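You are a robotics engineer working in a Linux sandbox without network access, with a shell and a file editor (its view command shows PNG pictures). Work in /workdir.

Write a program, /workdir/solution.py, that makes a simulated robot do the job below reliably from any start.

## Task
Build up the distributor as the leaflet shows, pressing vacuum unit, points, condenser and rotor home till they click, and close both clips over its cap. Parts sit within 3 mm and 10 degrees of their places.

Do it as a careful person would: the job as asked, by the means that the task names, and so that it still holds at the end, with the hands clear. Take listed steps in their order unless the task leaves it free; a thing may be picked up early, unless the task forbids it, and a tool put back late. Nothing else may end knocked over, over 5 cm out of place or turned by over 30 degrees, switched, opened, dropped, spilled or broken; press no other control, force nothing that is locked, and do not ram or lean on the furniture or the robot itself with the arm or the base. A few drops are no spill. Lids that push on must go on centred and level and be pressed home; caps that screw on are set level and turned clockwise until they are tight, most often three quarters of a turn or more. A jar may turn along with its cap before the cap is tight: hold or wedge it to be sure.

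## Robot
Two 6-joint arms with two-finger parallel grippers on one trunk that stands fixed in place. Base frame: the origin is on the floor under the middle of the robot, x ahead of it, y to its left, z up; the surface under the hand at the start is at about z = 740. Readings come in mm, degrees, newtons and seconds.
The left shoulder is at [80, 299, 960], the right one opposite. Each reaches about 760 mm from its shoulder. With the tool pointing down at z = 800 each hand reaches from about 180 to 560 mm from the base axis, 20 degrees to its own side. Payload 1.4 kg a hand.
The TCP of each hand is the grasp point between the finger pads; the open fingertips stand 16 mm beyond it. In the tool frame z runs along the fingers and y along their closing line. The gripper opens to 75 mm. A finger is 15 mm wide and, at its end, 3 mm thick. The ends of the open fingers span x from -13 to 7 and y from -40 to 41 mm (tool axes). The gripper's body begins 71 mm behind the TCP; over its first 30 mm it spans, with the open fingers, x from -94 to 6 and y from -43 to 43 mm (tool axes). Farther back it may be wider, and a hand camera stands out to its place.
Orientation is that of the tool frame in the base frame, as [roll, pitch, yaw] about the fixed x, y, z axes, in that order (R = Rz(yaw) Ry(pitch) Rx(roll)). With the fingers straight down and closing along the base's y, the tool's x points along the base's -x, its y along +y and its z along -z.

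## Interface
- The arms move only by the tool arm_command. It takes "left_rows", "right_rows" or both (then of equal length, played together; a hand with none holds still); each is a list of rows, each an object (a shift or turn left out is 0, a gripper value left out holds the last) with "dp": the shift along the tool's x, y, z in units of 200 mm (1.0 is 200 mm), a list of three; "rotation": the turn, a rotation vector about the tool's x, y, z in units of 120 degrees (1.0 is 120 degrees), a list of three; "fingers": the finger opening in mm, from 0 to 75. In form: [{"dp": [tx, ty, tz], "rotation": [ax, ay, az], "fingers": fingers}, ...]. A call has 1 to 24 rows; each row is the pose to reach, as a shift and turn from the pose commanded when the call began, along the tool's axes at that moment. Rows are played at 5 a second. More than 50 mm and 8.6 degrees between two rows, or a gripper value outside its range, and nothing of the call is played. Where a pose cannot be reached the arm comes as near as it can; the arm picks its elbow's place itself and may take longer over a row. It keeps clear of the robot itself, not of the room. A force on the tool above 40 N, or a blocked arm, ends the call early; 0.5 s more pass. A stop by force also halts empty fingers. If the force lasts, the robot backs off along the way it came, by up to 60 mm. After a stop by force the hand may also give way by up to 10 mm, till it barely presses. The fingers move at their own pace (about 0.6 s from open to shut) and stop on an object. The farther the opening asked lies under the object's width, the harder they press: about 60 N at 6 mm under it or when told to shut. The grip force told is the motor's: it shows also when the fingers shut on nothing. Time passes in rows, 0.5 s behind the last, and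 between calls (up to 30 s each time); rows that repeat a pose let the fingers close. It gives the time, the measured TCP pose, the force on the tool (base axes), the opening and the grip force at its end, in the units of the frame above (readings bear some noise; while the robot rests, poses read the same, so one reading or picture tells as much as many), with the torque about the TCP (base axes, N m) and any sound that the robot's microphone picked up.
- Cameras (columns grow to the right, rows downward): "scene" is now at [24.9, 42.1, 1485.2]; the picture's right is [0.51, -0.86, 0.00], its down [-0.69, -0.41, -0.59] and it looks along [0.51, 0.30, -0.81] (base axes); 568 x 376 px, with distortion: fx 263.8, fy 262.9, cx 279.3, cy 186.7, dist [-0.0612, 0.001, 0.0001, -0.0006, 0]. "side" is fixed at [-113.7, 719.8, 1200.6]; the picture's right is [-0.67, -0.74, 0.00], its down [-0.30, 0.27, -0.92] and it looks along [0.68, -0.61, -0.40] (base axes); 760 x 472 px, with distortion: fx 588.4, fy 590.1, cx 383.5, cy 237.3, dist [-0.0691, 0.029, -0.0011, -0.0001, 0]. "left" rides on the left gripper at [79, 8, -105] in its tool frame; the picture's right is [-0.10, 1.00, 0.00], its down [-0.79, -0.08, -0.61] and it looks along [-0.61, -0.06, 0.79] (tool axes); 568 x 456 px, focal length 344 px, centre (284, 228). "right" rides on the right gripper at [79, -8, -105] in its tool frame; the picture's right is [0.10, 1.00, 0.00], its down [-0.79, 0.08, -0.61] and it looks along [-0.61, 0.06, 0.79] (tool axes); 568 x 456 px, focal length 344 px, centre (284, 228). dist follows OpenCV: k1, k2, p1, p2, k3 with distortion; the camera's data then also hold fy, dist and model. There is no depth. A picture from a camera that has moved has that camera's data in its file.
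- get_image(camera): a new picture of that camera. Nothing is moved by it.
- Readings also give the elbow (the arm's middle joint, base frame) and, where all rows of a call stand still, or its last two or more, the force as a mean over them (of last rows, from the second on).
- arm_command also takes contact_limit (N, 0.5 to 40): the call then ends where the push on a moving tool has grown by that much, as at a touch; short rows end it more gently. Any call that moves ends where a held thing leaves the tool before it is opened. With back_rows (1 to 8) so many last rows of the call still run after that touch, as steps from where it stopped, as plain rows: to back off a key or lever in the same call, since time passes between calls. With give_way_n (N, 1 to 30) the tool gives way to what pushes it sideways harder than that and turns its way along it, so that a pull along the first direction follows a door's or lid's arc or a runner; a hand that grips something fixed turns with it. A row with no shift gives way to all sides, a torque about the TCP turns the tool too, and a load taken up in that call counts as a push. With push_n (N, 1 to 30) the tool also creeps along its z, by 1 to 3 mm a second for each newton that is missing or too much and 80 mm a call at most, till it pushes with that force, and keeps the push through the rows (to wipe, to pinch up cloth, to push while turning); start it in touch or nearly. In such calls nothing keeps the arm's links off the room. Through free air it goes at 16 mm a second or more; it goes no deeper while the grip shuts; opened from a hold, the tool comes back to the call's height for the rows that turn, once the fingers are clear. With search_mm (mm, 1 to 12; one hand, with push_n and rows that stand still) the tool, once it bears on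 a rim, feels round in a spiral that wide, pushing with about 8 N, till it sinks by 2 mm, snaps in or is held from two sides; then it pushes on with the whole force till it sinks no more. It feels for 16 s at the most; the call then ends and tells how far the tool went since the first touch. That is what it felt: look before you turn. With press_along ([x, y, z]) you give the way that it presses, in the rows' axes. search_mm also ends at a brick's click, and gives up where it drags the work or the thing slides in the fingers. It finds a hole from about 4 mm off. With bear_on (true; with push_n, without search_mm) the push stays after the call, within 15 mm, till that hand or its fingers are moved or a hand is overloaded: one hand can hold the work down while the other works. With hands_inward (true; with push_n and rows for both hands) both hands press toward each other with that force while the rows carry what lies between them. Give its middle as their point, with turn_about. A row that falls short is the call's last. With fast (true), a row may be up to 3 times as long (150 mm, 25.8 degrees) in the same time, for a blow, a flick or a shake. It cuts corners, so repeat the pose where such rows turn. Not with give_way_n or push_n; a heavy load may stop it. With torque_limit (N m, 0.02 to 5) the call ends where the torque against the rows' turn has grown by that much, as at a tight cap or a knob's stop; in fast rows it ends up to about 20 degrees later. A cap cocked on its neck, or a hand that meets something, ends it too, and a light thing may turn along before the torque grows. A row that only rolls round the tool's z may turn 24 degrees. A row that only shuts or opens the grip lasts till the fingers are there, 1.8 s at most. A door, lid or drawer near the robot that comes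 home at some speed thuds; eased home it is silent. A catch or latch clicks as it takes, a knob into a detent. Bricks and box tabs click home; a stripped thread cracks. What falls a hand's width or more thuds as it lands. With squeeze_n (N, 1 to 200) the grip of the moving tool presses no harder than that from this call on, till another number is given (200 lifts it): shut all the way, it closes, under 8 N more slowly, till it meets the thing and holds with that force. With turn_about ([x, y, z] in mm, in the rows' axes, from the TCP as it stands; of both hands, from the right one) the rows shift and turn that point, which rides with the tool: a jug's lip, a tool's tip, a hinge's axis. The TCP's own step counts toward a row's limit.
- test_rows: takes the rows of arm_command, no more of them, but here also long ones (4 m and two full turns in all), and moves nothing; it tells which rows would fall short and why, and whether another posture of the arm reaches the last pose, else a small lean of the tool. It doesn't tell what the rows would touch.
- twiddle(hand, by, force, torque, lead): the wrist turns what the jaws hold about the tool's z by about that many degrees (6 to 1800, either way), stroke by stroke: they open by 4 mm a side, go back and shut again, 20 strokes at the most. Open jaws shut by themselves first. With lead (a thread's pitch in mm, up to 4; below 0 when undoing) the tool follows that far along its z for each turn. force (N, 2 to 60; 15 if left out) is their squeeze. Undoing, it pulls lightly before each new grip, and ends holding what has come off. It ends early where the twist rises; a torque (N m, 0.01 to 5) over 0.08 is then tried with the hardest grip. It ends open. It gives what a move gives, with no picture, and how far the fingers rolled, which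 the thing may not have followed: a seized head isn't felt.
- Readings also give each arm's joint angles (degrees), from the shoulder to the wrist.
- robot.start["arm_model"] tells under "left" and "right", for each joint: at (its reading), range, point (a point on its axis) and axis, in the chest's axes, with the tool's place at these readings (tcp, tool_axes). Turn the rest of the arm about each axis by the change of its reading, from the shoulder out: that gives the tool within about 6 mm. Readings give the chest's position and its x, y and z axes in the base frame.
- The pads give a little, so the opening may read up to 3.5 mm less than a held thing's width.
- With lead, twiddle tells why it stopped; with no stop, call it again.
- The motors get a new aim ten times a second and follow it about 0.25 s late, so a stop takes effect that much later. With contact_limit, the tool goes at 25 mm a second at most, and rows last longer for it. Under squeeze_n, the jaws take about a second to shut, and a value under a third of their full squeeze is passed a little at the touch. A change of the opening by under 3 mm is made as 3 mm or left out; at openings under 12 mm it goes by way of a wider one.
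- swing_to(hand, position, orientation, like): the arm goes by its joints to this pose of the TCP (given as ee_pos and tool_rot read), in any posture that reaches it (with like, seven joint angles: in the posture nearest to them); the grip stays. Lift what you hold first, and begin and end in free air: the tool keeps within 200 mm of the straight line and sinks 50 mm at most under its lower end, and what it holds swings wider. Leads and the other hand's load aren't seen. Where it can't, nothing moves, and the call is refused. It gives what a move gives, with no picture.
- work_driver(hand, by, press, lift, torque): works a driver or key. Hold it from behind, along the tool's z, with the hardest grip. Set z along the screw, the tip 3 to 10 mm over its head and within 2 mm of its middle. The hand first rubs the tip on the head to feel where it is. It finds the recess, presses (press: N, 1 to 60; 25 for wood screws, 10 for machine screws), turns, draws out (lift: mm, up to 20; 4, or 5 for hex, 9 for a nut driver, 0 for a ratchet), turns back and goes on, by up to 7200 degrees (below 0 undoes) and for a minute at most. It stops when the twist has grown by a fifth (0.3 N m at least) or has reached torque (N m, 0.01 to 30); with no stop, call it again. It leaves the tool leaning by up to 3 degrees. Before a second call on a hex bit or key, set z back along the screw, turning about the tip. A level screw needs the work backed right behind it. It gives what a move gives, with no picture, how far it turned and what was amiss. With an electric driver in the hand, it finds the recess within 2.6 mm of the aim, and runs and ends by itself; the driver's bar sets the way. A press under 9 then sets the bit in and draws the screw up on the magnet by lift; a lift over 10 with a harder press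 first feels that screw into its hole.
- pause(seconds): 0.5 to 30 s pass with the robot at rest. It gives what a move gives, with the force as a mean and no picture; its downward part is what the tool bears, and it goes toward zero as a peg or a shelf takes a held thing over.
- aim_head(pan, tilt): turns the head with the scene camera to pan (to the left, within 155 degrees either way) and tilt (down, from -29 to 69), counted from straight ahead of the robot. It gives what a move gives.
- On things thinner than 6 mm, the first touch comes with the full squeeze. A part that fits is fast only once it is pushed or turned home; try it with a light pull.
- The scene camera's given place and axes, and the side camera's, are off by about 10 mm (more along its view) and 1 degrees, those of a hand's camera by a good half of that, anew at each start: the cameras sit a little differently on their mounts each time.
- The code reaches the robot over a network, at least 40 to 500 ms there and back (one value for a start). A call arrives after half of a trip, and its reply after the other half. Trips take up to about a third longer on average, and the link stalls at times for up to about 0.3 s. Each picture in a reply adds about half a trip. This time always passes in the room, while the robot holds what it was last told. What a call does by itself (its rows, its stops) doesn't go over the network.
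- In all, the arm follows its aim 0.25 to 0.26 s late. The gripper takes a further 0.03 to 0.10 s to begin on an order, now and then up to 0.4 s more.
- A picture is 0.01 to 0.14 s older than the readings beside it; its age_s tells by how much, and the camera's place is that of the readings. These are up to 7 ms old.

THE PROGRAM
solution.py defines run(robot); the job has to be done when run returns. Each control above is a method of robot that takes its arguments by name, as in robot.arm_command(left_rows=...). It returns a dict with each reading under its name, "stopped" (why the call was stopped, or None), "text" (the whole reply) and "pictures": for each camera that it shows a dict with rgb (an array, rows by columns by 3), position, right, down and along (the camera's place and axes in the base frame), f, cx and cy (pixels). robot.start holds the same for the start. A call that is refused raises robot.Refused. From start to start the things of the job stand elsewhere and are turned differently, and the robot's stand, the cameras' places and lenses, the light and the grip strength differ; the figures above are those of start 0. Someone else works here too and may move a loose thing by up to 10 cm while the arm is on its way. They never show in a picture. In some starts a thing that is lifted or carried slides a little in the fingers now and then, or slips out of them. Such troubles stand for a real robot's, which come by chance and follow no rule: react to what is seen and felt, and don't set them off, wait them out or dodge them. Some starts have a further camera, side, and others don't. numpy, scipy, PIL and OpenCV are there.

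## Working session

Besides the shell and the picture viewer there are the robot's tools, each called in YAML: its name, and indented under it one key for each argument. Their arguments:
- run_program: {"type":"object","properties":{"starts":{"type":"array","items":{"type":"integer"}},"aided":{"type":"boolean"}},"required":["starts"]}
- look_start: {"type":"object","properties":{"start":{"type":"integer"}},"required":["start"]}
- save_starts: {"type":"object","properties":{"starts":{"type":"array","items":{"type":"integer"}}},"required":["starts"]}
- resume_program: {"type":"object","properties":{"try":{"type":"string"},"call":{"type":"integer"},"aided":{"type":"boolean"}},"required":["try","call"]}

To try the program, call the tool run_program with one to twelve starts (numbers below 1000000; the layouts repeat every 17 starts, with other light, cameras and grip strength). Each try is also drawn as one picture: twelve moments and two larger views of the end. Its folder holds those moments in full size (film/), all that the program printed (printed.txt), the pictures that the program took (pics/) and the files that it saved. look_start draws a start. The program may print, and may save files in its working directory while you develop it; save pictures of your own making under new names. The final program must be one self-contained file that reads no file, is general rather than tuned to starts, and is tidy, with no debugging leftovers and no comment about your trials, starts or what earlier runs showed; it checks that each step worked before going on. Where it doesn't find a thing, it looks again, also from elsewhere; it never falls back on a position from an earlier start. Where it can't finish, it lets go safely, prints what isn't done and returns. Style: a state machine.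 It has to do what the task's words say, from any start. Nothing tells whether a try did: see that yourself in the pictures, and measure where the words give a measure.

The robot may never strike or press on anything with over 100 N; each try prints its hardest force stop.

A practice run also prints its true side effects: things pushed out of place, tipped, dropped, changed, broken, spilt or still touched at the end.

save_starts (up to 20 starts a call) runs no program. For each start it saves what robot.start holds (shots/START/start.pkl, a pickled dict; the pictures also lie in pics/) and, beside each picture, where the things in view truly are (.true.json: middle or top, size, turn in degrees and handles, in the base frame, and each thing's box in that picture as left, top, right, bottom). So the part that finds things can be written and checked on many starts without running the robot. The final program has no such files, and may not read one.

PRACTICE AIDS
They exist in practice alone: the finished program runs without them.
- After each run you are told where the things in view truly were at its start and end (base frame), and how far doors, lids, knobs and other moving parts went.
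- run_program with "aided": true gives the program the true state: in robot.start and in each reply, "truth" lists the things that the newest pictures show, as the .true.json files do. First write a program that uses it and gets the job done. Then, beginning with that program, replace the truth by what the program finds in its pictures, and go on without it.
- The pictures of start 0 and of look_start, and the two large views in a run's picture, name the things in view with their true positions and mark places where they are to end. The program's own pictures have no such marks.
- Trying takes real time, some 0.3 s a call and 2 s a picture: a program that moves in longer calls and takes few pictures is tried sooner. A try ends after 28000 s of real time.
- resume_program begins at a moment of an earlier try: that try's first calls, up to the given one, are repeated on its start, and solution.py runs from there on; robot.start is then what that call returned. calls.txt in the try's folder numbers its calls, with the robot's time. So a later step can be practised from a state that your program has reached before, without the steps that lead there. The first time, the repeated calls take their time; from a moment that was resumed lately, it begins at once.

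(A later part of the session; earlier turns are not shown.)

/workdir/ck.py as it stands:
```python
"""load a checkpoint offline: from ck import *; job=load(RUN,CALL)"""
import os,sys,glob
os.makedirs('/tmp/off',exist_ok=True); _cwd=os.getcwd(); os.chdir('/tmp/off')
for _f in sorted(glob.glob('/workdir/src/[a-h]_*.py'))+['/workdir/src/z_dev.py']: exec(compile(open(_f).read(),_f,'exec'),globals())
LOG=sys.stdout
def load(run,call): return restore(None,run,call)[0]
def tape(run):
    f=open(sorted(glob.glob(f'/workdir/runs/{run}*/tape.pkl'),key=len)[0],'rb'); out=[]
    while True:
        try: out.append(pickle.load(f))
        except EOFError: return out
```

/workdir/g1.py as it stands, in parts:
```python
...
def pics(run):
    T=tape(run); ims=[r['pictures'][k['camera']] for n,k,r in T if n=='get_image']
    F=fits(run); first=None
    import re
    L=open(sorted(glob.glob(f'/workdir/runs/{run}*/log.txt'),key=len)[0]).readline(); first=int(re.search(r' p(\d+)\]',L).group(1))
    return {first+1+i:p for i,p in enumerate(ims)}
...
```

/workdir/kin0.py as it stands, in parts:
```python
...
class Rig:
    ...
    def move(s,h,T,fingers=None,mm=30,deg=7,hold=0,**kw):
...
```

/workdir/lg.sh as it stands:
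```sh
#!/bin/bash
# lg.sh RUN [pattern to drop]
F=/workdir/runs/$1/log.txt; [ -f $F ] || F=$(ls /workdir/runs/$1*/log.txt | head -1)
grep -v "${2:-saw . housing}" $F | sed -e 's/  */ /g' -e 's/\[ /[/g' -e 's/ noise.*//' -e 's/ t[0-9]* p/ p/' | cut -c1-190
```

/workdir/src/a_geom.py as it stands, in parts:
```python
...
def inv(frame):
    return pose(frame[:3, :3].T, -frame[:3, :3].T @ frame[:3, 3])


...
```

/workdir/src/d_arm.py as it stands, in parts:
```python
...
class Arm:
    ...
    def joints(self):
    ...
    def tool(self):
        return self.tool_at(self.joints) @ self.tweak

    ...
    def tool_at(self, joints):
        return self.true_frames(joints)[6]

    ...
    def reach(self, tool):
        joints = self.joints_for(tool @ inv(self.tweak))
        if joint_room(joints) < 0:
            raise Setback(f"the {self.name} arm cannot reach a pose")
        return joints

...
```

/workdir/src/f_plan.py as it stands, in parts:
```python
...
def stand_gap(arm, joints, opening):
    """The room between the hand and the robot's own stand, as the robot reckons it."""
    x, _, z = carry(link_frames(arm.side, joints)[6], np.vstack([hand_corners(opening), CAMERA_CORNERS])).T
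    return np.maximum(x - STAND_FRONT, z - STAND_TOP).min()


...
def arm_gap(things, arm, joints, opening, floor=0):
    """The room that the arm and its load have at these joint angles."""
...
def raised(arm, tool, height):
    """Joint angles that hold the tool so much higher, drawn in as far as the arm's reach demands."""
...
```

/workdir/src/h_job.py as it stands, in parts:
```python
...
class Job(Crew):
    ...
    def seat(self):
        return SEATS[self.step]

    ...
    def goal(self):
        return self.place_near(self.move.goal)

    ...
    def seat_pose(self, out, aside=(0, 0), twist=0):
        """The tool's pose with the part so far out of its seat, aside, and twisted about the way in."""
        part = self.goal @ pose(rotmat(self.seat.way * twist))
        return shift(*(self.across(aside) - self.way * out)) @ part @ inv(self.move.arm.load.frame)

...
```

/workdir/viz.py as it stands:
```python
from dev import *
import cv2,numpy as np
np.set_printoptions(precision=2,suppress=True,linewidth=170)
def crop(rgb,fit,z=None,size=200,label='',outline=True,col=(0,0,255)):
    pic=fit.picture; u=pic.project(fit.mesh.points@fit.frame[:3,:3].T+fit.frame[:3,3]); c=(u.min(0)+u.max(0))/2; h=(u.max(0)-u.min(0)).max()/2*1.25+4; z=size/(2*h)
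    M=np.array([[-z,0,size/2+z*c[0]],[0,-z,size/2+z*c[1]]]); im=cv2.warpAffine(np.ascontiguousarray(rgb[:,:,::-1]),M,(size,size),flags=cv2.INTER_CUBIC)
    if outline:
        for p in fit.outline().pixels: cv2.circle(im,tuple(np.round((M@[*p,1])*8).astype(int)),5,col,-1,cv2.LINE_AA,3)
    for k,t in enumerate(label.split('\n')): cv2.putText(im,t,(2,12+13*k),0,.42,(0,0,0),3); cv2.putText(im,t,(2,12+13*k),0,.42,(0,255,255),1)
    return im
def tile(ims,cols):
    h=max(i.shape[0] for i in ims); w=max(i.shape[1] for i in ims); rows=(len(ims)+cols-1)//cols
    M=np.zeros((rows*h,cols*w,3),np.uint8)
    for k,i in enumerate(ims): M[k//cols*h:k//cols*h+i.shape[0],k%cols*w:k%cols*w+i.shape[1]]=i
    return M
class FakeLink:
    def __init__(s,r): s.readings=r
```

View /workdir/v/a.png

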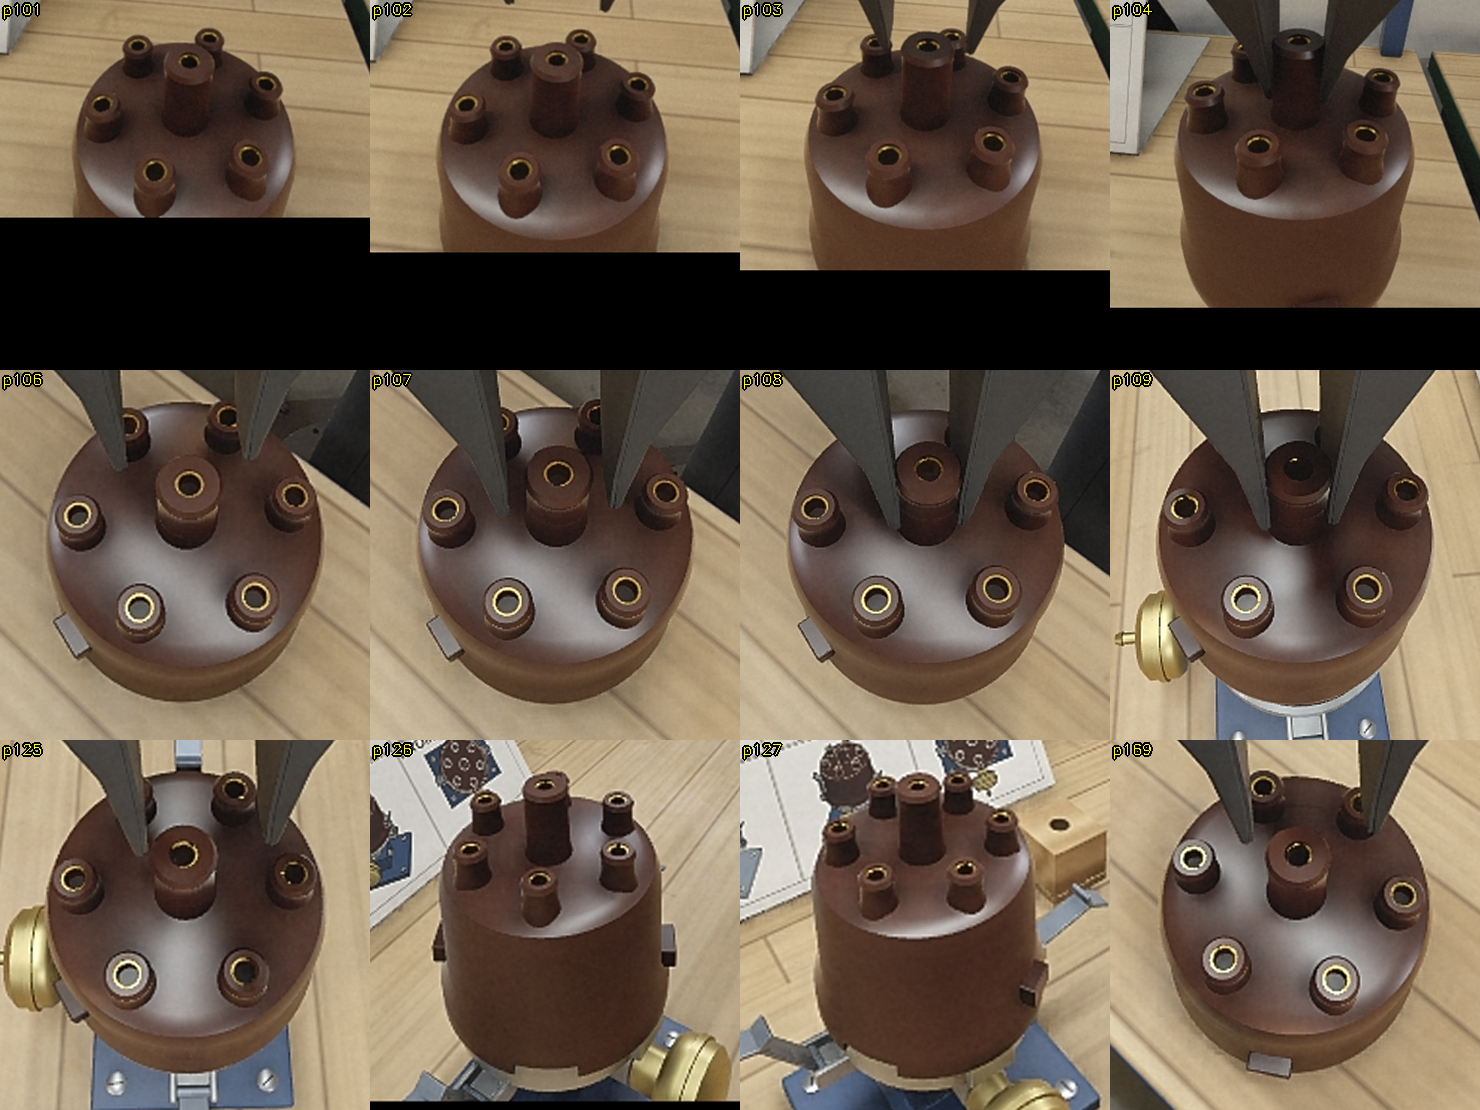

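```bash
cd /workdir && ./lg.sh 037_start10 "saw . \(housing\|plate\|shaft\)" | awk -F'[][ ]' '$2>=351 && $2<=380' | cut -c1-170 | head -50; echo; ./lg.sh 037_start2 "saw . \(housing\|plate\|shaft\)" | awk -F'[][ ]' '$2>=333 && $2<=387' | cut -c1-170 | head -70; python3 - <<'E'
from g1 import *
P=pics('037_start10'); Q=pics('037_start2')
ims=[np.ascontiguousarray(X[k]['rgb'][:,:,::-1]) for X,k in ((P,79),(P,80),(P,82),(Q,78),(Q,85),(Q,86))]
cv2.imwrite('v/a.png',tile(ims,3))
E
```

```text
[351 p78] saw l weight 0.68 0.51 0.98 at [493.82 89.57 851.33] miss [1.24 0.65 1.02 0.13 0.23 -1.18]
[351 p78] STATE choose 
[351 p78] STATE approach weight right tilt -10/-10 w46 cost 9.0 final False firm False shoved False from [405.35 84.03 744.3 ] to [321.14 55.42 740.64]
[356 p79] saw r weight 0.59 0.37 0.71 at [402.53 87.89 744.3 ] miss [0. -0. 0.15 -0.01 -0.02 0. ]
[356 p79] STATE grip 
[357 p79] glide [2.8 0.9 -3.3] lag [0.6 -0.9 2.9 -1.4 0.1 0.2]
[358 p80] NOT SEEN weight 0.45 -0.22 0.48
[358 p80] SETBACK grip the weight is not between the fingers
[358 p80] STATE recover 
[360 p80] glide [-0.5 -2.3 -7.6] lag [0.5 -2. 1.4 -0.2 -0.5 -0.1]
[360 p80] STATE choose 
[360 p80] STATE approach weight right tilt -10/-10 w46 cost 9.9 final False firm False shoved False from [402.53 87.89 744.3 ] to [321.08 55.34 740.64]
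[362 p81] saw r weight 0.49 0.21 0.77 at [401.34 88.69 744.3 ] miss [0. -0. 0.2 -0.01 -0. -0. ]
[362 p81] STATE grip 
[363 p81] glide [-0.6 -2.9 -8.5] lag [0.6 -0.7 0.7 -0.4 -0.3 0.3]
[364 p82] NOT SEEN weight 0.48 -0.12 0.50
[364 p82] SETBACK grip the weight is not between the fingers
[364 p82] STATE recover 
[366 p82] glide [0.3 -1.1 -4.8] lag [0.5 -1.8 0.8 -0.3 -0. 0.2]
[366 p82] STATE choose 
[366 p82] STATE approach weight right tilt -30/-30 w46 cost 9.7 final False firm False shoved False from [401.34 88.69 744.3 ] to [328.23 60.66 740.64]
[368 p83] saw r weight 0.64 0.70 1.00 at [404.67 84.66 744.36] miss [0. 0. 0.86 0.04 -0. -0. ]
[368 p83] STATE grip 
[369 p83] glide [1.5 3.7 0.9] lag [0.4 -0.2 0.7 -0.5 -0.5 0.7]
[370 p84] saw r weight 0.67 0.62 1.00 at [404.49 84.61 744.43] miss [0.21 1.32 0.92 0.16 -0.01 0.44]
[371 p84] glide [0.3 0.1 -0.2] lag [0.4 0.1 -0.2 0.4 0.2 0.6]
[372 p84] glide [-0.4 0.1 2.3] lag [0.4 0.5 -0.3 0.1 -0.5 -0. ]
[373 p84] glide [0.6 1.3 2.1] lag [0.4 0.5 0.3 -0.7 -0.4 0.4]
[374 p84] glide [-0.2 2. 1.7] lag [0.1 0.4 0.7 -0.3 -0.2 0.3]
[375 p84] glide [0.5 1.3 1.2] lag [-0.5 0.2 0.9 -0.2 -1.1 -0. ]
[377 p84] glide [1. -4.5 -8.6] lag [-0. -1.8 0.6 0.5 -0.7 0.2]
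[379 p85] held weight 0.69 0.78 1.00 vs prior [0.56 -0.24 -0.22 -0.44 1.87 1.05] open 43.9
[379 p85] STATE convey 
[379 p85] STATE set_down weight right tilt -29/-29 w46 cost 4.3 final False firm False shoved False from [404.49 84.61 744.43] to [328.67 60.83 740.66]
[379 p85] SETBACK set_down the right arm finds no route
[379 p85] STATE recover 
[380 p85] STATE convey 
[380 p85] STATE set_down weight right tilt -29/-29 w46 cost 4.3 final False firm False shoved False from [404.49 84.61 744.43] to [328.67 60.83 740.66]
[380 p85] SETBACK set_down the right arm finds no route
[380 p85] STATE recover 

[333 p77] saw r weight 0.65 0.76 0.99 at [448.6 -58.73 851.74] miss [-0.43 0.38 1.68 0.18 -0.41 0.73]
[333 p77] STATE choose 
[333 p77] STATE approach weight left tilt -10/-10 w15.3 cost 7.8 final False firm False shoved False from [374.75 -75.9 744.3 ] to [274.64 -18.87 740.51]
[338 p78] SETBACK approach the weight is no longer where it was
[338 p78] STATE recover 
[339 p78] STATE choose 
[339 p78] STATE seek 
[343 p79] saw r weight 0.67 0.60 1.00 at [374.96 -75.51 744.3 ] miss [-0. 0. -0.05 0.01 0. -0. ]
[343 p79] STATE choose 
[343 p79] STATE approach weight left tilt -10/-10 w15.3 cost 9.2 final False firm False shoved False from [374.96 -75.51 744.3 ] to [305.54 37.56 740.56]
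[347 p80] saw l weight 0.62 0.42 0.37 at [373.45 -75.02 744.3 ] miss [-0. 0. 0.01 0.01 0.01 -0. ]
[347 p80] STATE grip 
[348 p80] glide [0.1 0.3 -0.7] lag [-0.2 1.2 -0.7 0.4 0.4 0.2]
[349 p81] saw l weight 0.61 0.28 0.42 at [373.31 -75.54 744.31] miss [-0.97 0.09 0.19 -0.01 0.02 -0.46]
[350 p81] glide [-0.1 0.3 -0.1] lag [0.3 1.2 -0.5 0.3 0.4 -0.4]
[351 p81] glide [-1.2 1.7 1.2] lag [0.2 1.5 -0.4 -0.1 0.3 -0.1]
[352 p81] glide [-1. 1. 0.9] lag [0.1 0.9 -0.1 -0.7 0.1 0.2]
[353 p81] glide [1.3 -1.7 3.3] lag [-0.3 -0.6 0.2 -0. -0.3 0. ]
[354 p81] glide [1.1 -2. 0.9] lag [-0.3 1.1 -0. 0.4 -0.3 -0.2]
[356 p81] glide [-0.3 0.6 -2.9] lag [-0.3 -1.3 -0. 0.1 -0.2 -0.3]
[358 p82] held weight 0.65 0.43 0.43 vs prior [0. 0. 0. 0. 0. 0.] open 14.9
[358 p82] STATE convey 
[358 p82] STATE set_down weight left tilt -13/-13 w15.3 cost 1.7 final False firm False shoved False from [373.31 -75.54 744.31] to [314.32 39.76 740.56]
[361 p83] held weight 0.41 0.40 0.97 vs prior [0. 0. 0. 0. 0. 0.] open 14.8
[362 p83] glide [2.1 -2.9 11.9] lag [0.2 2.1 0. -1.1 1.6 -0.7]
[363 p83] glide [2.2 -3.1 15.8] lag [0.8 2.4 0.6 -1.9 2.4 -0.2]
[365 p83] glide [-0.1 0.5 -1.7] lag [0.1 -0.8 -0.4 0.4 -0.4 0.1]
[365 p83] STATE choose 
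[365 p83] STATE approach weight right tilt 10/10 w15.3 cost 1.2 final True firm True shoved False from [314.02 22.33 744.3 ] to [460.23 -71.57 845.79]
[369 p84] saw r weight 0.68 0.61 1.00 at [312.88 31.17 744.35] miss [-0.01 0. 0.49 0.03 0.07 0. ]
[369 p84] STATE choose 
[369 p84] STATE approach weight right tilt 10/10 w15.3 cost 1.2 final True firm True shoved False from [312.88 31.17 744.35] to [460.23 -71.57 845.79]
[371 p85] saw r weight 0.68 0.63 1.00 at [311.85 32.39 744.35] miss [-0. 0. 0.52 0.03 0.06 -0. ]
[371 p85] STATE grip 
[372 p85] glide [0.1 0. 1. ] lag [0.3 0.4 0.8 -0.8 -0.1 -0.4]
[373 p86] saw r weight 0.65 0.52 1.00 at [312.29 32.14 744.46] miss [0.04 0.86 1.13 0.11 0.09 -0.11]
[374 p86] glide [-0.9 0.6 -0.8] lag [0.2 0.5 0.4 -0.3 0.3 -0.2]
[375 p86] glide [-1.5 -0.5 0.1] lag [-0.4 0.6 -0.2 -0.3 0.3 0.2]
[376 p86] glide [-1.5 -0.5 0.1] lag [-0.4 0.8 -0.2 -0.4 0.3 0.2]
[377 p86] glide [-1.4 -0.6 0.1] lag [-0.4 0.6 -0.2 -0.4 0.3 0.2]
[378 p86] glide [-1.3 -0.7 0. ] lag [-0.4 0.6 -0.2 -0.4 0.3 0.2]
[380 p86] glide [-1.2 -1.9 -3.1] lag [-0.3 -0.9 -0.4 0.3 0.2 -0. ]
[381 p86] TEXT stopped in row 5 (right hand): the held thing left the tool; the commanded pose is now the measured one None [] []
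[381 p86] SETBACK grip the right arm was stopped: stopped in row 5 (right hand): the held thing left the tool; the commanded pose is now the measured one
[381 p86] STATE recover 
[384 p86] glide [-0.1 -0.7 -0.4] lag [-0.2 0.5 0.3 -0.3 0.1 -0.2]
[384 p86] STATE choose 
[384 p86] STATE seek 
[387 p87] saw r weight 0.70 0.65 1.00 at [308.38 25.41 744.31] miss [-0. -0. 0.07 -0. 0.01 0. ]
[387 p87] STATE choose 
[387 p87] STATE approach weight right tilt 10/10 w15.3 cost 2.3 final True firm True shoved False from [308.38 25.41 744.31] to [460.23 -71.53 845.8 ]
```

View /workdir/v/a.png

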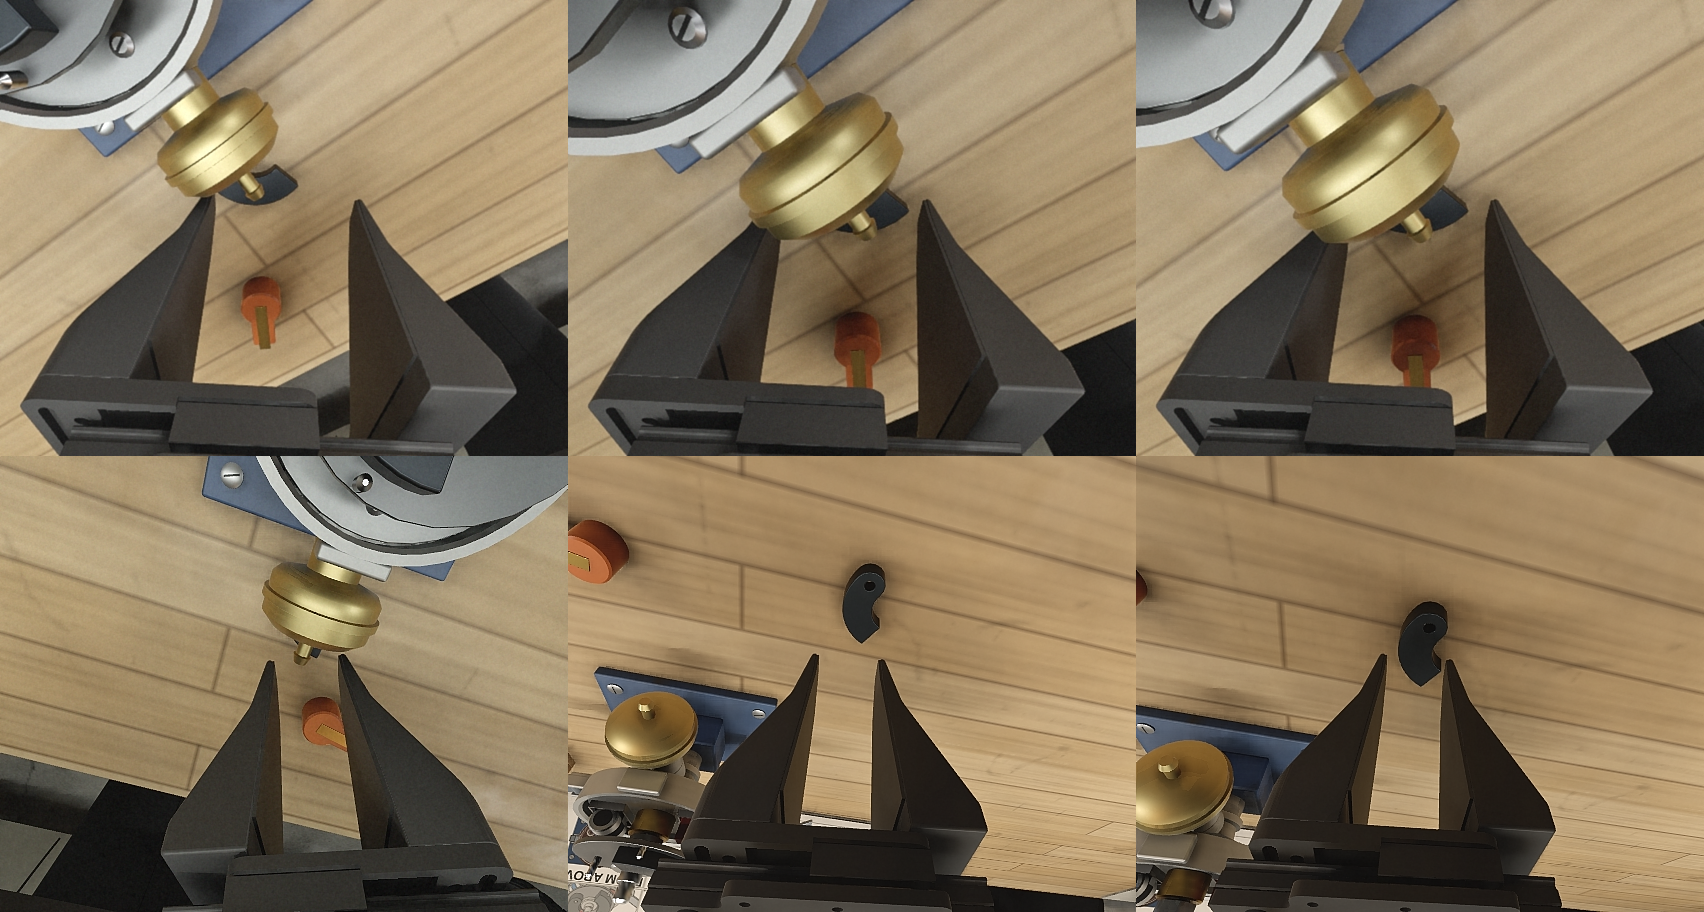

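```bash
cd /workdir && ./lg.sh 037_start10 "saw . \(plate\|shaft\)" | awk -F'[][ ]' '$2>=971' | cut -c1-170 | head -60; cat > t28.py <<'E'
from ck import *
os.chdir('/workdir')
for run,c in (('037_start10',379),('037_start6',88)):
    job=load(run,c); a=job.move.arm; m=job.move
    print(run,a.joints.round(1),a.tool[:3,3],'gap here',arm_gap(job.world.things,a,a.joints,a.opening))
    if run.endswith('10'): g=raised(a,m.goal@inv(a.load.frame),25)
    else:
        g=a.reach(job.seat_pose(job.seat.mouth+24))
    print('goal',g,None if g is None else (a.tool_at(g)[:3,3],arm_gap(job.world.things,a,g,a.opening)))
    for h in (20,40,80,120,160,200):
        r=raised(a,a.tool,h); s=None if g is None else raised(a,a.tool_at(g),h)
        print(h,*[None if x is None else (a.tool_at(x)[:3,3].round(),round(arm_gap(job.world.things,a,x,a.opening),1),round(stand_gap(a,x,a.opening))) for x in (r,s)])
E
python3 t28.py
```

```text
[971 p177] saw l housing 0.61 0.67 0.14 at [504.74 75.12 781.99] miss [0.25 0.24 0.01 0.03 -0.03 -0.01]
[971 p177] saw l cap 0.59 0.68 0.98 at [505.08 75.22 869.08] miss [-0.08 0.17 1.26 -0.2 0.08 0.6 ]
[971 p177] STATE choose 
[971 p177] STATE close_clip 
[975 p178] saw l housing 0.56 0.58 0.45 at [504.75 75.13 781.99] miss [-3.2 1.8 -3.45 0.25 0.18 -0.04]
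[976 p178] glide [-0.9 1.1 0.2] lag [0.5 -0.3 -0.3 -0. -0.7 0.2]
[978 p178] push 8 miss [-0.5 3.5 -3.4] F [-2.2 4.1 -1.7] clicks 5
[979 p178] push 14 miss [-0.4 3.5 -3.4] F [-0.1 4.3 -2. ] clicks 5
[980 p178] TEXT None click [] []
[980 p178] push 19 miss [0.3 0.6 -2.9] F [2.3 5.5 -0.2] clicks 6
[981 p178] glide [-0.3 0.4 -0.6] lag [-0.2 1. -0.5 0.2 -0. -0.3]
[981 p178] STATE choose 
[981 p178] STATE close_clip 
[986 p179] saw r housing 0.52 0.58 0.73 at [504.74 75.12 781.99] miss [2.09 -2.35 -0.77 0.32 -0.51 -0.21]
[987 p179] glide [2. -0.4 4.5] lag [0.6 0.1 1.4 -1.3 0.4 0.8]
[989 p179] push 8 miss [-4.1 -2. -9.3] F [1.2 -4.5 -0.7] clicks 6
[990 p179] push 14 miss [-4.2 -1.9 -9.4] F [-2.9 -5.4 -2. ] clicks 6
[991 p179] push 19 miss [-4.2 -1.5 -8.4] F [1.8 -6.2 1.4] clicks 6
[992 p179] push 24 miss [-4.4 -1.9 -8.6] F [-1.9 -5.8 -0.5] clicks 6
[993 p179] push 29 miss [-4.4 -2. -8.7] F [-1.2 -4.5 -0.6] clicks 6
[994 p179] push 34 miss [-4.2 -1.8 -8.2] F [0.2 -4.5 -1.5] clicks 6
[994 p179] SETBACK close_clip a clip does not click
[994 p179] STATE recover 
[995 p179] glide [-0.4 -0.4 -5.7] lag [-0.3 -1.7 1.4 -0.6 -1. -0.1]
[995 p179] STATE choose 
[995 p179] STATE close_clip 
[997 p180] saw r housing 0.50 0.64 0.70 at [504.74 75.12 781.99] miss [0.28 -0.3 -0.08 0.18 -0.15 -0. ]
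[998 p180] glide [0.1 -0.5 2.5] lag [0.5 0.3 0.9 -1.3 0. 0.6]
[1000 p180] push 8 miss [-3.8 -2.3 -8. ] F [0. -5.3 -0.9] clicks 6
[1001 p180] push 14 miss [-3.9 -2.2 -8.3] F [-1.3 -5.5 -0.8] clicks 6
[1002 p180] push 19 miss [-3.7 -2.1 -8.1] F [-1.9 -5.5 0.4] clicks 6
[1003 p180] push 24 miss [-3.7 -1.9 -8.3] F [-2. -5.8 1.7] clicks 6
[1004 p180] push 29 miss [-3.9 -2.3 -7.7] F [0.6 -4.2 -1.7] clicks 6
[1005 p180] push 34 miss [-3.9 -1.9 -8.2] F [-1.8 -5.7 -0.2] clicks 6
[1005 p180] SETBACK close_clip a clip does not click
[1005 p180] STATE recover 
[1006 p180] glide [-1.5 -1.1 -7.4] lag [-0.3 -1.8 1.3 -0.8 -1.2 -0.1]
[1006 p180] STATE choose 
[1006 p180] STATE close_clip 
[1008 p181] saw r housing 0.50 0.61 0.71 at [504.74 75.12 781.99] miss [0.03 -0.14 0.11 0.13 -0.08 -0.03]
[1009 p181] glide [-1.7 -1.3 -0. ] lag [0.5 0.2 0.8 -1.6 -0. 1. ]
[1011 p181] push 8 miss [0.4 -2.6 -1. ] F [-2.4 -5.4 0.7] clicks 6
[1012 p181] push 14 miss [0.4 -2.8 -0.9] F [-3.8 -6. -0.8] clicks 6
[1013 p181] push 19 miss [0.7 -2.6 -0.6] F [1.4 -5.2 1. ] clicks 6
[1014 p181] push 24 miss [0.5 -2.8 -0.9] F [-1. -5.1 0.3] clicks 6
[1015 p181] TEXT None click [] []
[1015 p181] push 29 miss [1. 0.1 -0.5] F [0.6 -4.5 0.6] clicks 7
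[1016 p181] glide [-0.6 -0.4 -5.5] lag [-0.3 -1.5 1.2 -0.3 -0.9 0.1]
[1016 p181] STATE choose 
[1016 p181] STATE finish 
037_start10 [ 63.6  66.2  56.7  55.1 122.  -87.8] [398.05  80.96 782.5 ] gap here 7.038336394059295
goal [36.23 47.75 93.08 34.28 62.71 93.8 ] (array([340.48,  38.64, 782.59]), np.float64(25.569908039191432))
20 (array([398.,  81., 802.]), np.float64(2.1), 111) (array([340.,  39., 803.]), 30, 134)
40 (array([398.,  81., 822.]), np.float64(2.9), 111) (array([340.,  39., 823.]), 30, 133)
80 (array([398.,  81., 862.]), 30, 110) (array([340.,  39., 863.]), 30, 141)
120 (array([398.,  81., 903.]), 30, 110) (array([340.,  39., 903.]), 30, 151)
160 (array([385.,  66., 943.]), 30, 103) (array([340.,  39., 943.]), 30, 151)
200 (array([365.,  44., 983.]), 30, 135) (array([340.,  39., 983.]), 30, 154)
037_start6 [-11.3  31.5 109.1  14.9  71.  -30. ] [479.48 356.95 802.8 ] gap here 5.731549128257412
goal [ 13.    18.72 132.08  -0.14  95.3   15.27] (array([406.82, 231.51, 797.47]), np.float64(21.129540378500625))
20 (array([479., 357., 823.]), np.float64(5.6), 175) (array([407., 232., 817.]), np.float64(18.0), 98)
40 (array([479., 357., 843.]), np.float64(21.5), 175) (array([407., 232., 837.]), np.float64(19.6), 98)
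80 (array([479., 357., 883.]), 30, 175) (array([407., 232., 877.]), 30, 98)
120 (array([479., 357., 923.]), 30, 175) (array([407., 232., 917.]), 30, 107)
160 (array([479., 357., 963.]), 30, 175) (array([407., 232., 957.]), 30, 143)
200 (array([ 479.,  357., 1003.]), 30, 190) (array([407., 232., 997.]), 30, 183)
```

```bash
cd /workdir && python3 - <<'E'
from g1 import *
P=pics('037_start10')
ims=[np.ascontiguousarray(P[k]['rgb'][:,:,::-1]) for k in (178,179,180,181)]
cv2.imwrite('v/a.png',tile(ims,2))
T=tape('037_start10')
for c in (987,988,989,994,998,999,1000,1009,1010,1011,1015):
    r=T[c][2]; print(c,r['right_ee_pos'],r['right_tool_rot'],r['right_wrist_force'],r['right_joint angles'])
E
```

```text
987 [511.8, -23.7, 808.3] [125.1, -9.6, 171.1] [-1.1, -0.8, 0.8] [15.2, 62.7, 0.0, 69.0, 24.8, 38.1, 40.7]
988 [505.8, 11.4, 842.6] [126.5, -11.0, 170.2] [-0.7, -1.9, -0.8] [19.2, 59.4, 0.0, 67.0, 27.2, 40.7, 46.9]
989 [505.9, 12.5, 843.8] [126.6, -11.1, 170.2] [1.2, -4.5, -0.7] [19.4, 59.4, 0.0, 66.6, 27.6, 40.8, 47.0]
994 [505.8, 12.7, 844.8] [126.8, -10.5, 170.8] [0.2, -4.5, -1.5] [19.4, 59.6, 0.0, 65.7, 28.7, 40.9, 45.9]
998 [509.9, -23.9, 806.3] [125.5, -9.9, 170.8] [-2.5, -0.4, 0.9] [15.2, 62.6, 0.0, 69.6, 24.6, 38.5, 40.8]
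999 [506.2, 11.0, 843.1] [126.0, -11.3, 170.3] [-1.9, -3.0, -0.8] [19.1, 59.4, 0.0, 67.1, 26.8, 40.1, 47.1]
1000 [506.1, 12.1, 845.0] [126.2, -11.1, 170.5] [0.0, -5.3, -0.9] [19.3, 59.4, 0.0, 66.4, 27.7, 40.3, 46.8]
1009 [508.0, -24.8, 803.7] [125.7, -10.2, 170.9] [-2.3, -0.3, 1.6] [15.2, 62.7, 0.0, 69.9, 24.8, 38.5, 40.5]
1010 [510.4, 10.0, 851.8] [125.5, -10.3, 170.2] [-3.9, -3.4, 0.6] [18.9, 58.8, 0.0, 66.4, 27.2, 40.2, 47.0]
1011 [510.0, 11.6, 852.4] [125.5, -10.6, 170.2] [-2.4, -5.4, 0.7] [19.0, 58.9, 0.0, 66.1, 27.3, 40.1, 47.3]
1015 [510.6, 14.4, 853.0] [125.3, -9.8, 170.9] [0.6, -4.5, 0.6] [19.3, 59.2, 0.0, 65.4, 27.4, 40.1, 46.7]
```

View /workdir/v/a.png

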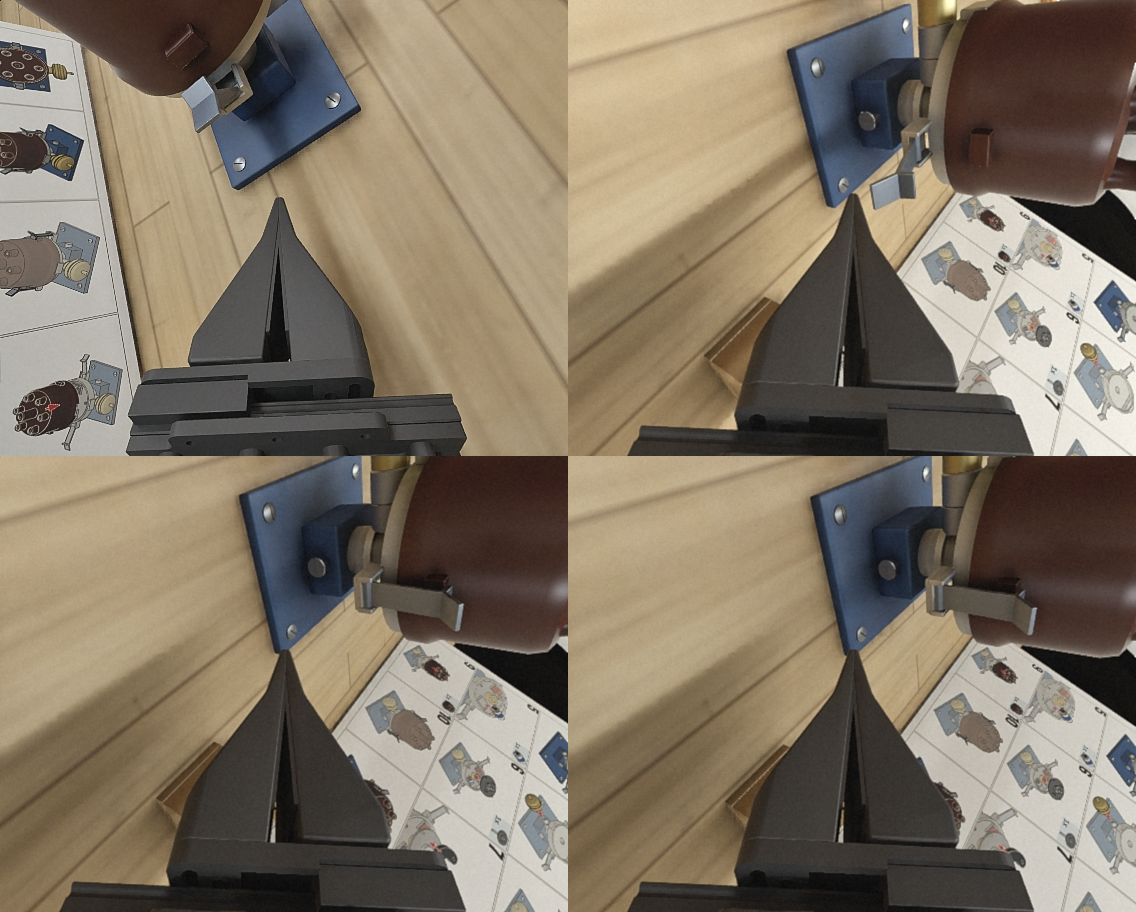

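```bash
cd /workdir && for s in 0 2 6 10; do echo == $s; ./lg.sh 037_start$s | grep " held " | sed -e 's/vs prior//' -e 's/ held//' | awk '{k=$3; if(k!=l){n=0}; l=k; n++; if(n<=5 && k!="cap") print}' | cut -c1-100 | head -42; done 2>/dev/null | head -120
```

```text
== 0
[70 p25] shaft 0.52 0.61 0.93  [1.06 -0.1 0.25 -0.12 -0.09 0.21] open 10.8
[73 p26] shaft 0.51 0.41 0.93  [0.98 0.28 0.42 0.38 -0.49 0.41] open 10.8
[92 p29] vacuum unit 0.39 0.74 1.00  [0.06 -0.04 -1. -0.26 -0.68 0.56] open 44.4
[94 p30] vacuum unit 0.39 0.72 1.00  [-0.06 0.08 -0.85 -0.26 -0.39 -0.3 ] open 44.4
[96 p31] vacuum unit 0.38 0.60 1.00  [0.03 0.05 -0.89 -0.23 -0.19 -0.17] open 44.4
[104 p32] vacuum unit 0.39 0.61 1.00  [0.14 0.07 -0.91 -0.39 0.49 -0.35] open 44.4
[132 p36] plate 0.49 0.72 0.87  [-0.24 0.48 -0.57 0.38 0.53 -0.24] open 24.0
[134 p37] plate 0.49 0.80 0.87  [-0.32 -0.14 -0.41 -0.88 0.43 -0.86] open 24.0
[136 p38] plate 0.48 0.70 0.87  [-0.22 0.1 -0.89 -0.34 0.98 -0.05] open 24.0
[143 p39] plate 0.49 0.67 0.84  [0.62 -0.07 -0.41 -0.24 -1.08 -0.05] open 23.6
[146 p40] plate 0.49 0.56 0.85  [0.9 0.18 -0.57 0.68 -2.74 0.91] open 23.6
[166 p44] points 0.39 0.61 1.00  [-0.71 0.21 -0.03 0.18 1.59 0.2 ] open 27.2
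[169 p45] points 0.45 0.51 0.98  [-1.23 -0.09 0.01 -1.08 4.62 -0.23] open 27.2
[187 p48] points 0.45 0.09 0.96  [0.27 -0.09 -1.39 0.24 -3.46 1.48] open 26.8
[190 p49] points 0.45 0.49 0.98  [-0.27 -0.12 -1.35 0.1 -1.46 1.84] open 26.8
[192 p50] points 0.43 0.44 0.98  [0.14 -0.11 -1.35 0.03 -3.47 0.69] open 26.8
[275 p63] condenser 0.48 0.67 0.98  [-0.27 -0.18 -0.78 -0.62 0.13 0.56] open 22.8
[277 p64] condenser 0.52 0.50 0.98  [-0.65 -0.06 -1.23 -0.2 2.67 0.31] open 22.8
[279 p65] condenser 0.54 0.48 0.99  [-0.56 -0.11 -1.02 -0.4 1.88 0.45] open 22.8
[287 p66] condenser 0.56 0.40 0.96  [-1.2 -0.12 -1.11 -0.33 4.18 0.64] open 22.8
[300 p67] condenser 0.50 0.42 0.95  [-0.08 1.44 -0.04 1.27 1.66 -0.83] open 27.6
== 2
[46 p16] vacuum unit 0.40 0.69 1.00  [0.48 -0.03 -1.4 0.33 -0.27 -0.35] open 44.5
[48 p17] vacuum unit 0.42 0.66 1.00  [0.67 -0.05 -1.67 0.04 -0.15 -0.66] open 44.5
[50 p18] vacuum unit 0.42 0.60 1.00  [0.73 -0.08 -1.72 -0.02 -0.32 -0.57] open 44.5
[57 p19] vacuum unit 0.42 0.73 1.00  [0.78 -0.1 -1.78 -0.19 -0.25 -0.36] open 44.5
[83 p23] plate 0.57 0.38 0.91  [-0.39 -0.2 -0.52 -0.68 -0.44 -0.2 ] open 23.8
[86 p24] plate 0.60 0.47 0.91  [-0.37 -0.2 -0.68 -0.69 -0.15 -0.52] open 23.8
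[88 p25] plate 0.60 0.53 0.92  [0.33 -0.35 -1.01 -1.86 -0.19 -3.75] open 23.6
[96 p26] plate 0.60 0.57 0.70  [1.65 -0.44 -1.87 -2.69 -1.59 -6.14] open 23.2
[99 p27] plate 0.58 0.53 0.78  [2.06 -0.26 -1.21 -2.84 -3.87 -9.99] open 22.9
[158 p40] points 0.46 0.12 0.98  [-1.49 0.12 -0.12 0.23 2.19 0.42] open 27.0
[160 p41] points 0.53 0.30 0.98  [-1.23 0.02 -0.34 -0.14 1.17 0.74] open 27.0
[180 p44] points 0.52 0.45 1.00  [0.01 -0.19 -0.95 0.17 -0.14 1.16] open 26.8
[182 p45] points 0.52 0.38 1.00  [0. -0.11 -1.07 0.45 0.15 0.86] open 26.8
[184 p46] points 0.51 0.39 1.00  [0.06 -0.11 -0.98 0.18 -0.64 0.75] open 26.8
[216 p51] condenser 0.62 0.62 0.98  [-0.61 0.02 -0.38 0.24 -0.66 0.24] open 22.9
[218 p52] condenser 0.62 0.55 0.98  [-0.66 0.03 -0.19 0.03 -0.79 -0.08] open 22.9
[220 p53] condenser 0.57 0.49 0.98  [-0.49 0.07 -0.39 0.52 -0.59 0.11] open 22.9
[228 p54] condenser 0.57 0.61 0.53  [-0.73 0.03 -0.49 0.17 0.04 0.11] open 22.9
[250 p58] shaft 0.58 0.79 1.00  [0.28 0.13 0.43 0.94 -0. 0.06] open 11.0
[252 p59] shaft 0.57 0.43 0.99  [0.69 0.14 0.4 1.05 -1.75 0.6 ] open 11.0
[254 p60] shaft 0.55 0.46 0.99  [0.74 0.22 0.32 0.95 -1.74 0.29] open 11.0
[262 p61] shaft 0.55 0.46 0.94  [0.82 0.12 0.32 0.83 -1.99 0.54] open 11.0
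[265 p62] shaft 0.55 0.65 0.81  [1.04 0.01 0.13 0.62 -2.58 0.79] open 11.0
[314 p73] weight 0.65 0.79 0.86  [0.09 1.11 0.36 -0.23 -0.41 -0.76] open 16.7
[317 p74] weight 0.66 0.38 0.84  [-0.42 1.26 0.25 1.02 3.32 0.09] open 16.6
[319 p75] weight 0.57 0.43 0.84  [0.13 0.91 0.26 0.3 1.33 0.24] open 16.6
[327 p76] weight 0.56 0.43 0.85  [0.07 0.99 0.5 -0.12 1.96 -0.12] open 16.6
[358 p82] weight 0.65 0.43 0.43  [0. 0. 0. 0. 0. 0.] open 14.9
[381 p86] TEXT stopped in row 5 (right hand): the thing left the tool; the commanded pose is now the
[381 p86] SETBACK grip the right arm was stopped: stopped in row 5 (right hand): the thing left the 
[398 p90] weight 0.67 0.67 1.00  [0.5 -1.07 -0.56 -1.46 -0.47 -0.27] open 15.7
[400 p91] weight 0.65 0.59 1.00  [0.44 -1.11 -0.52 -1.79 -0.44 -0.55] open 15.7
[402 p92] weight 0.64 0.53 1.00  [0.35 -0.99 -0.47 -1.03 -0.3 -0.38] open 15.7
[408 p93] weight 0.64 0.54 1.00  [0.74 -1.1 -1.06 -1.44 -0.04 -0.74] open 15.7
[427 p98] rotor 0.45 0.44 0.86  [0. -0. 0. 0. 0. 0.] open 23.2
[429 p99] rotor 0.42 0.51 0.87  [-0.54 0.03 0.14 -0.42 6.62 -1.01] open 23.2
[431 p100] rotor 0.44 0.48 0.86  [0.11 -0.05 -0.11 0.12 0.15 1.32] open 23.0
[439 p101] rotor 0.44 0.48 0.86  [0.12 -0.1 -0.05 -0.15 0.26 1.39] open 23.0
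== 6
[88 p33] vacuum unit 0.42 0.56 1.00  [0.04 -0.04 -1.17 0.02 -0.78 0.46] open 44.5
[91 p34] vacuum unit 0.41 0.69 1.00  [-0.25 -0.03 -0.78 0.12 -0.29 0.25] open 44.5
[108 p37] vacuum unit 0.39 0.75 1.00  [-0.13 -0.2 -0.14 0.16 0.11 0.3 ] open 44.5
[110 p38] vacuum unit 0.40 0.74 1.00  [0.33 -0.09 -0.93 -0.1 -0.82 0.42] open 44.5
[112 p39] vacuum unit 0.40 0.62 1.00  [0.38 -0.01 -0.9 0.28 -0.67 0.04] open 44.5
[144 p44] plate 0.50 0.50 0.86  [0.03 -0.1 0.49 0.09 -1.06 -0.61] open 23.8
[147 p45] plate 0.51 0.69 0.86  [-0.02 0.07 -0.63 -0.26 0.64 -0.34] open 23.8
[149 p46] plate 0.53 0.65 0.86  [0.07 0.26 -0.85 0.05 0.64 -0.33] open 23.8
[157 p47] plate 0.54 0.42 0.84  [-0.03 0.1 -1.04 0.04 0.88 -0.3 ] open 23.8
[160 p48] plate 0.54 0.68 0.84  [-0. -0. -0. 0. 0. 0.] open 23.8
[180 p52] points 0.44 0.50 0.97  [-0.05 -0.03 -0.21 -0.03 2.67 -0.17] open 26.9
[183 p53] points 0.48 0.39 0.98  [0.35 -0.08 -0.69 -0.52 1.65 0.14] open 26.9
[200 p56] points 0.45 0.37 0.98  [1.31 -0.26 -0.45 -0.1 -4.26 1.92] open 26.9
[202 p57] points 0.45 0.31 0.97  [0.71 -0.14 -0.45 0.35 -0.85 2.85] open 26.9
[204 p58] points 0.46 0.37 0.99  [0. 0. -0. 0. 0. 0.] open 26.9
[246 p64] condenser 0.52 0.55 0.98  [0.3 -0.26 -0.04 -0.41 0.2 0.98] open 23.0
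[248 p65] condenser 0.51 0.68 0.98  [0.04 -0.19 -0.24 -0.54 2.04 0.19] open 23.0
[250 p66] condenser 0.53 0.57 0.98  [0.79 -0.24 -0.23 -0.58 -1.13 0.7 ] open 23.0
[258 p67] condenser 0.51 0.40 0.95  [0.13 -0.24 -0.3 -0.81 1.38 0.23] open 23.0
== 10
[39 p13] vacuum unit 0.42 0.77 1.00  [-0.1 -0.02 -0.53 0.01 0.15 0.54] open 44.2
[41 p14] vacuum unit 0.42 0.82 1.00  [0.18 0.01 -0.96 -0.07 -0.38 0.37] open 44.2
[43 p15] vacuum unit 0.41 0.74 1.00  [0.25 0.05 -1.05 0.11 -0.41 0.16] open 44.2
[51 p16] vacuum unit 0.43 0.69 1.00  [0.28 0.07 -0.98 0.3 0.08 -0. ] open 44.2
[64 p17] vacuum unit 0.43 0.77 1.00  [-0. -0. -0. 0. 0. 0.] open 44.2
[87 p21] plate 0.61 0.63 0.85  [-0.91 -0.35 0.11 -0.84 -0.31 -0.23] open 22.6
[90 p22] plate 0.60 0.66 0.86  [-0.49 -0.11 0. -0.45 -0.72 0.46] open 22.6
[92 p23] plate 0.61 0.70 0.86  [-0.24 0.22 -0.45 -0.03 -0.46 0.54] open 22.6
[98 p24] plate 0.62 0.43 0.86  [-0.42 0.1 -0.32 -0.08 -0.22 0.69] open 22.6
[101 p25] plate 0.62 0.54 0.85  [-0.55 0.07 -0.16 -0.02 -0.16 0.63] open 22.6
[120 p29] points 0.47 0.64 0.97  [-1.56 0.15 -0.09 0.8 0.51 1.01] open 26.8
[123 p30] points 0.50 0.58 0.97  [-1.69 0.12 -0.54 -0.63 2.11 0.6 ] open 26.8
[139 p33] points 0.59 0.59 0.97  [0.38 0.05 0.16 -0.2 -1.97 0.28] open 26.8
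[142 p34] points 0.56 0.81 0.97  [0.84 0.2 -0.37 -0.18 -3.21 0.08] open 26.8
[144 p35] points 0.54 0.83 0.97  [0.47 0.17 -0.25 0.48 -1.54 1.26] open 26.8
[179 p41] condenser 0.64 0.65 0.98  [-0.89 0.03 -0.15 -0.36 -0.25 0.83] open 22.9
[182 p42] condenser 0.62 0.53 0.98  [-0.74 -0.02 0. -0.34 -1.85 0.93] open 22.9
[184 p43] condenser 0.58 0.57 0.99  [-0.75 0.15 -0.25 0.16 -0.53 0.02] open 22.9
[192 p44] condenser 0.58 0.71 0.73  [-0.5 -0.03 -0.3 -0.36 -0.34 1.31] open 22.9
[217 p48] shaft 0.37 0.46 0.81  [0. 0. -0. 0. 0. 0.] open 8.1
[219 p49] shaft 0.42 0.44 0.84  [0.26 -0.9 -0.37 -2.48 0.3 0.49] open 8.1
[242 p53] shaft 0.57 0.66 0.61  [0. -0. -0. 0. 0. 0.] open 11.2
[244 p54] shaft 0.61 0.33 0.62  [-0.04 -0.03 -0.01 -0.18 0.31 -0.2 ] open 11.2
[246 p55] shaft 0.60 0.30 0.62  [-0.05 -0.1 0.02 -0.33 0.32 -0.29] open 11.2
[305 p69] weight 0.65 0.35 0.98  [-0.74 1.55 0.42 0.51 1.31 -3.33] open 16.6
[308 p70] weight 0.66 0.40 0.98  [-0.89 1.18 0.43 -0.92 1.72 -3.38] open 16.4
[323 p73] weight 0.66 0.65 0.99  [2.32 -1.26 -0.43 -1.12 0.21 10.42] open 16.1
[326 p74] weight 0.67 0.87 1.00  [-0. 0. -0. 0. 0. 0.] open 16.1
[328 p75] weight 0.64 0.88 1.00  [0.29 -0. -0.4 -0.33 0.34 -0.1 ] open 16.1
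[441 p96] rotor 0.63 0.45 0.99  [0.45 0.27 -0.47 0.54 0.52 -0.68] open 22.6
[444 p97] rotor 0.61 0.32 0.99  [0.27 0.13 -0.25 -0.59 0.57 -0.54] open 22.6
[446 p98] rotor 0.61 0.50 0.99  [0.55 0.16 -0.5 -0.15 0.12 -0.64] open 22.6
[453 p99] rotor 0.63 0.48 0.99  [0.75 0.2 -0.77 -0.43 -0. -0.65] open 22.6
```

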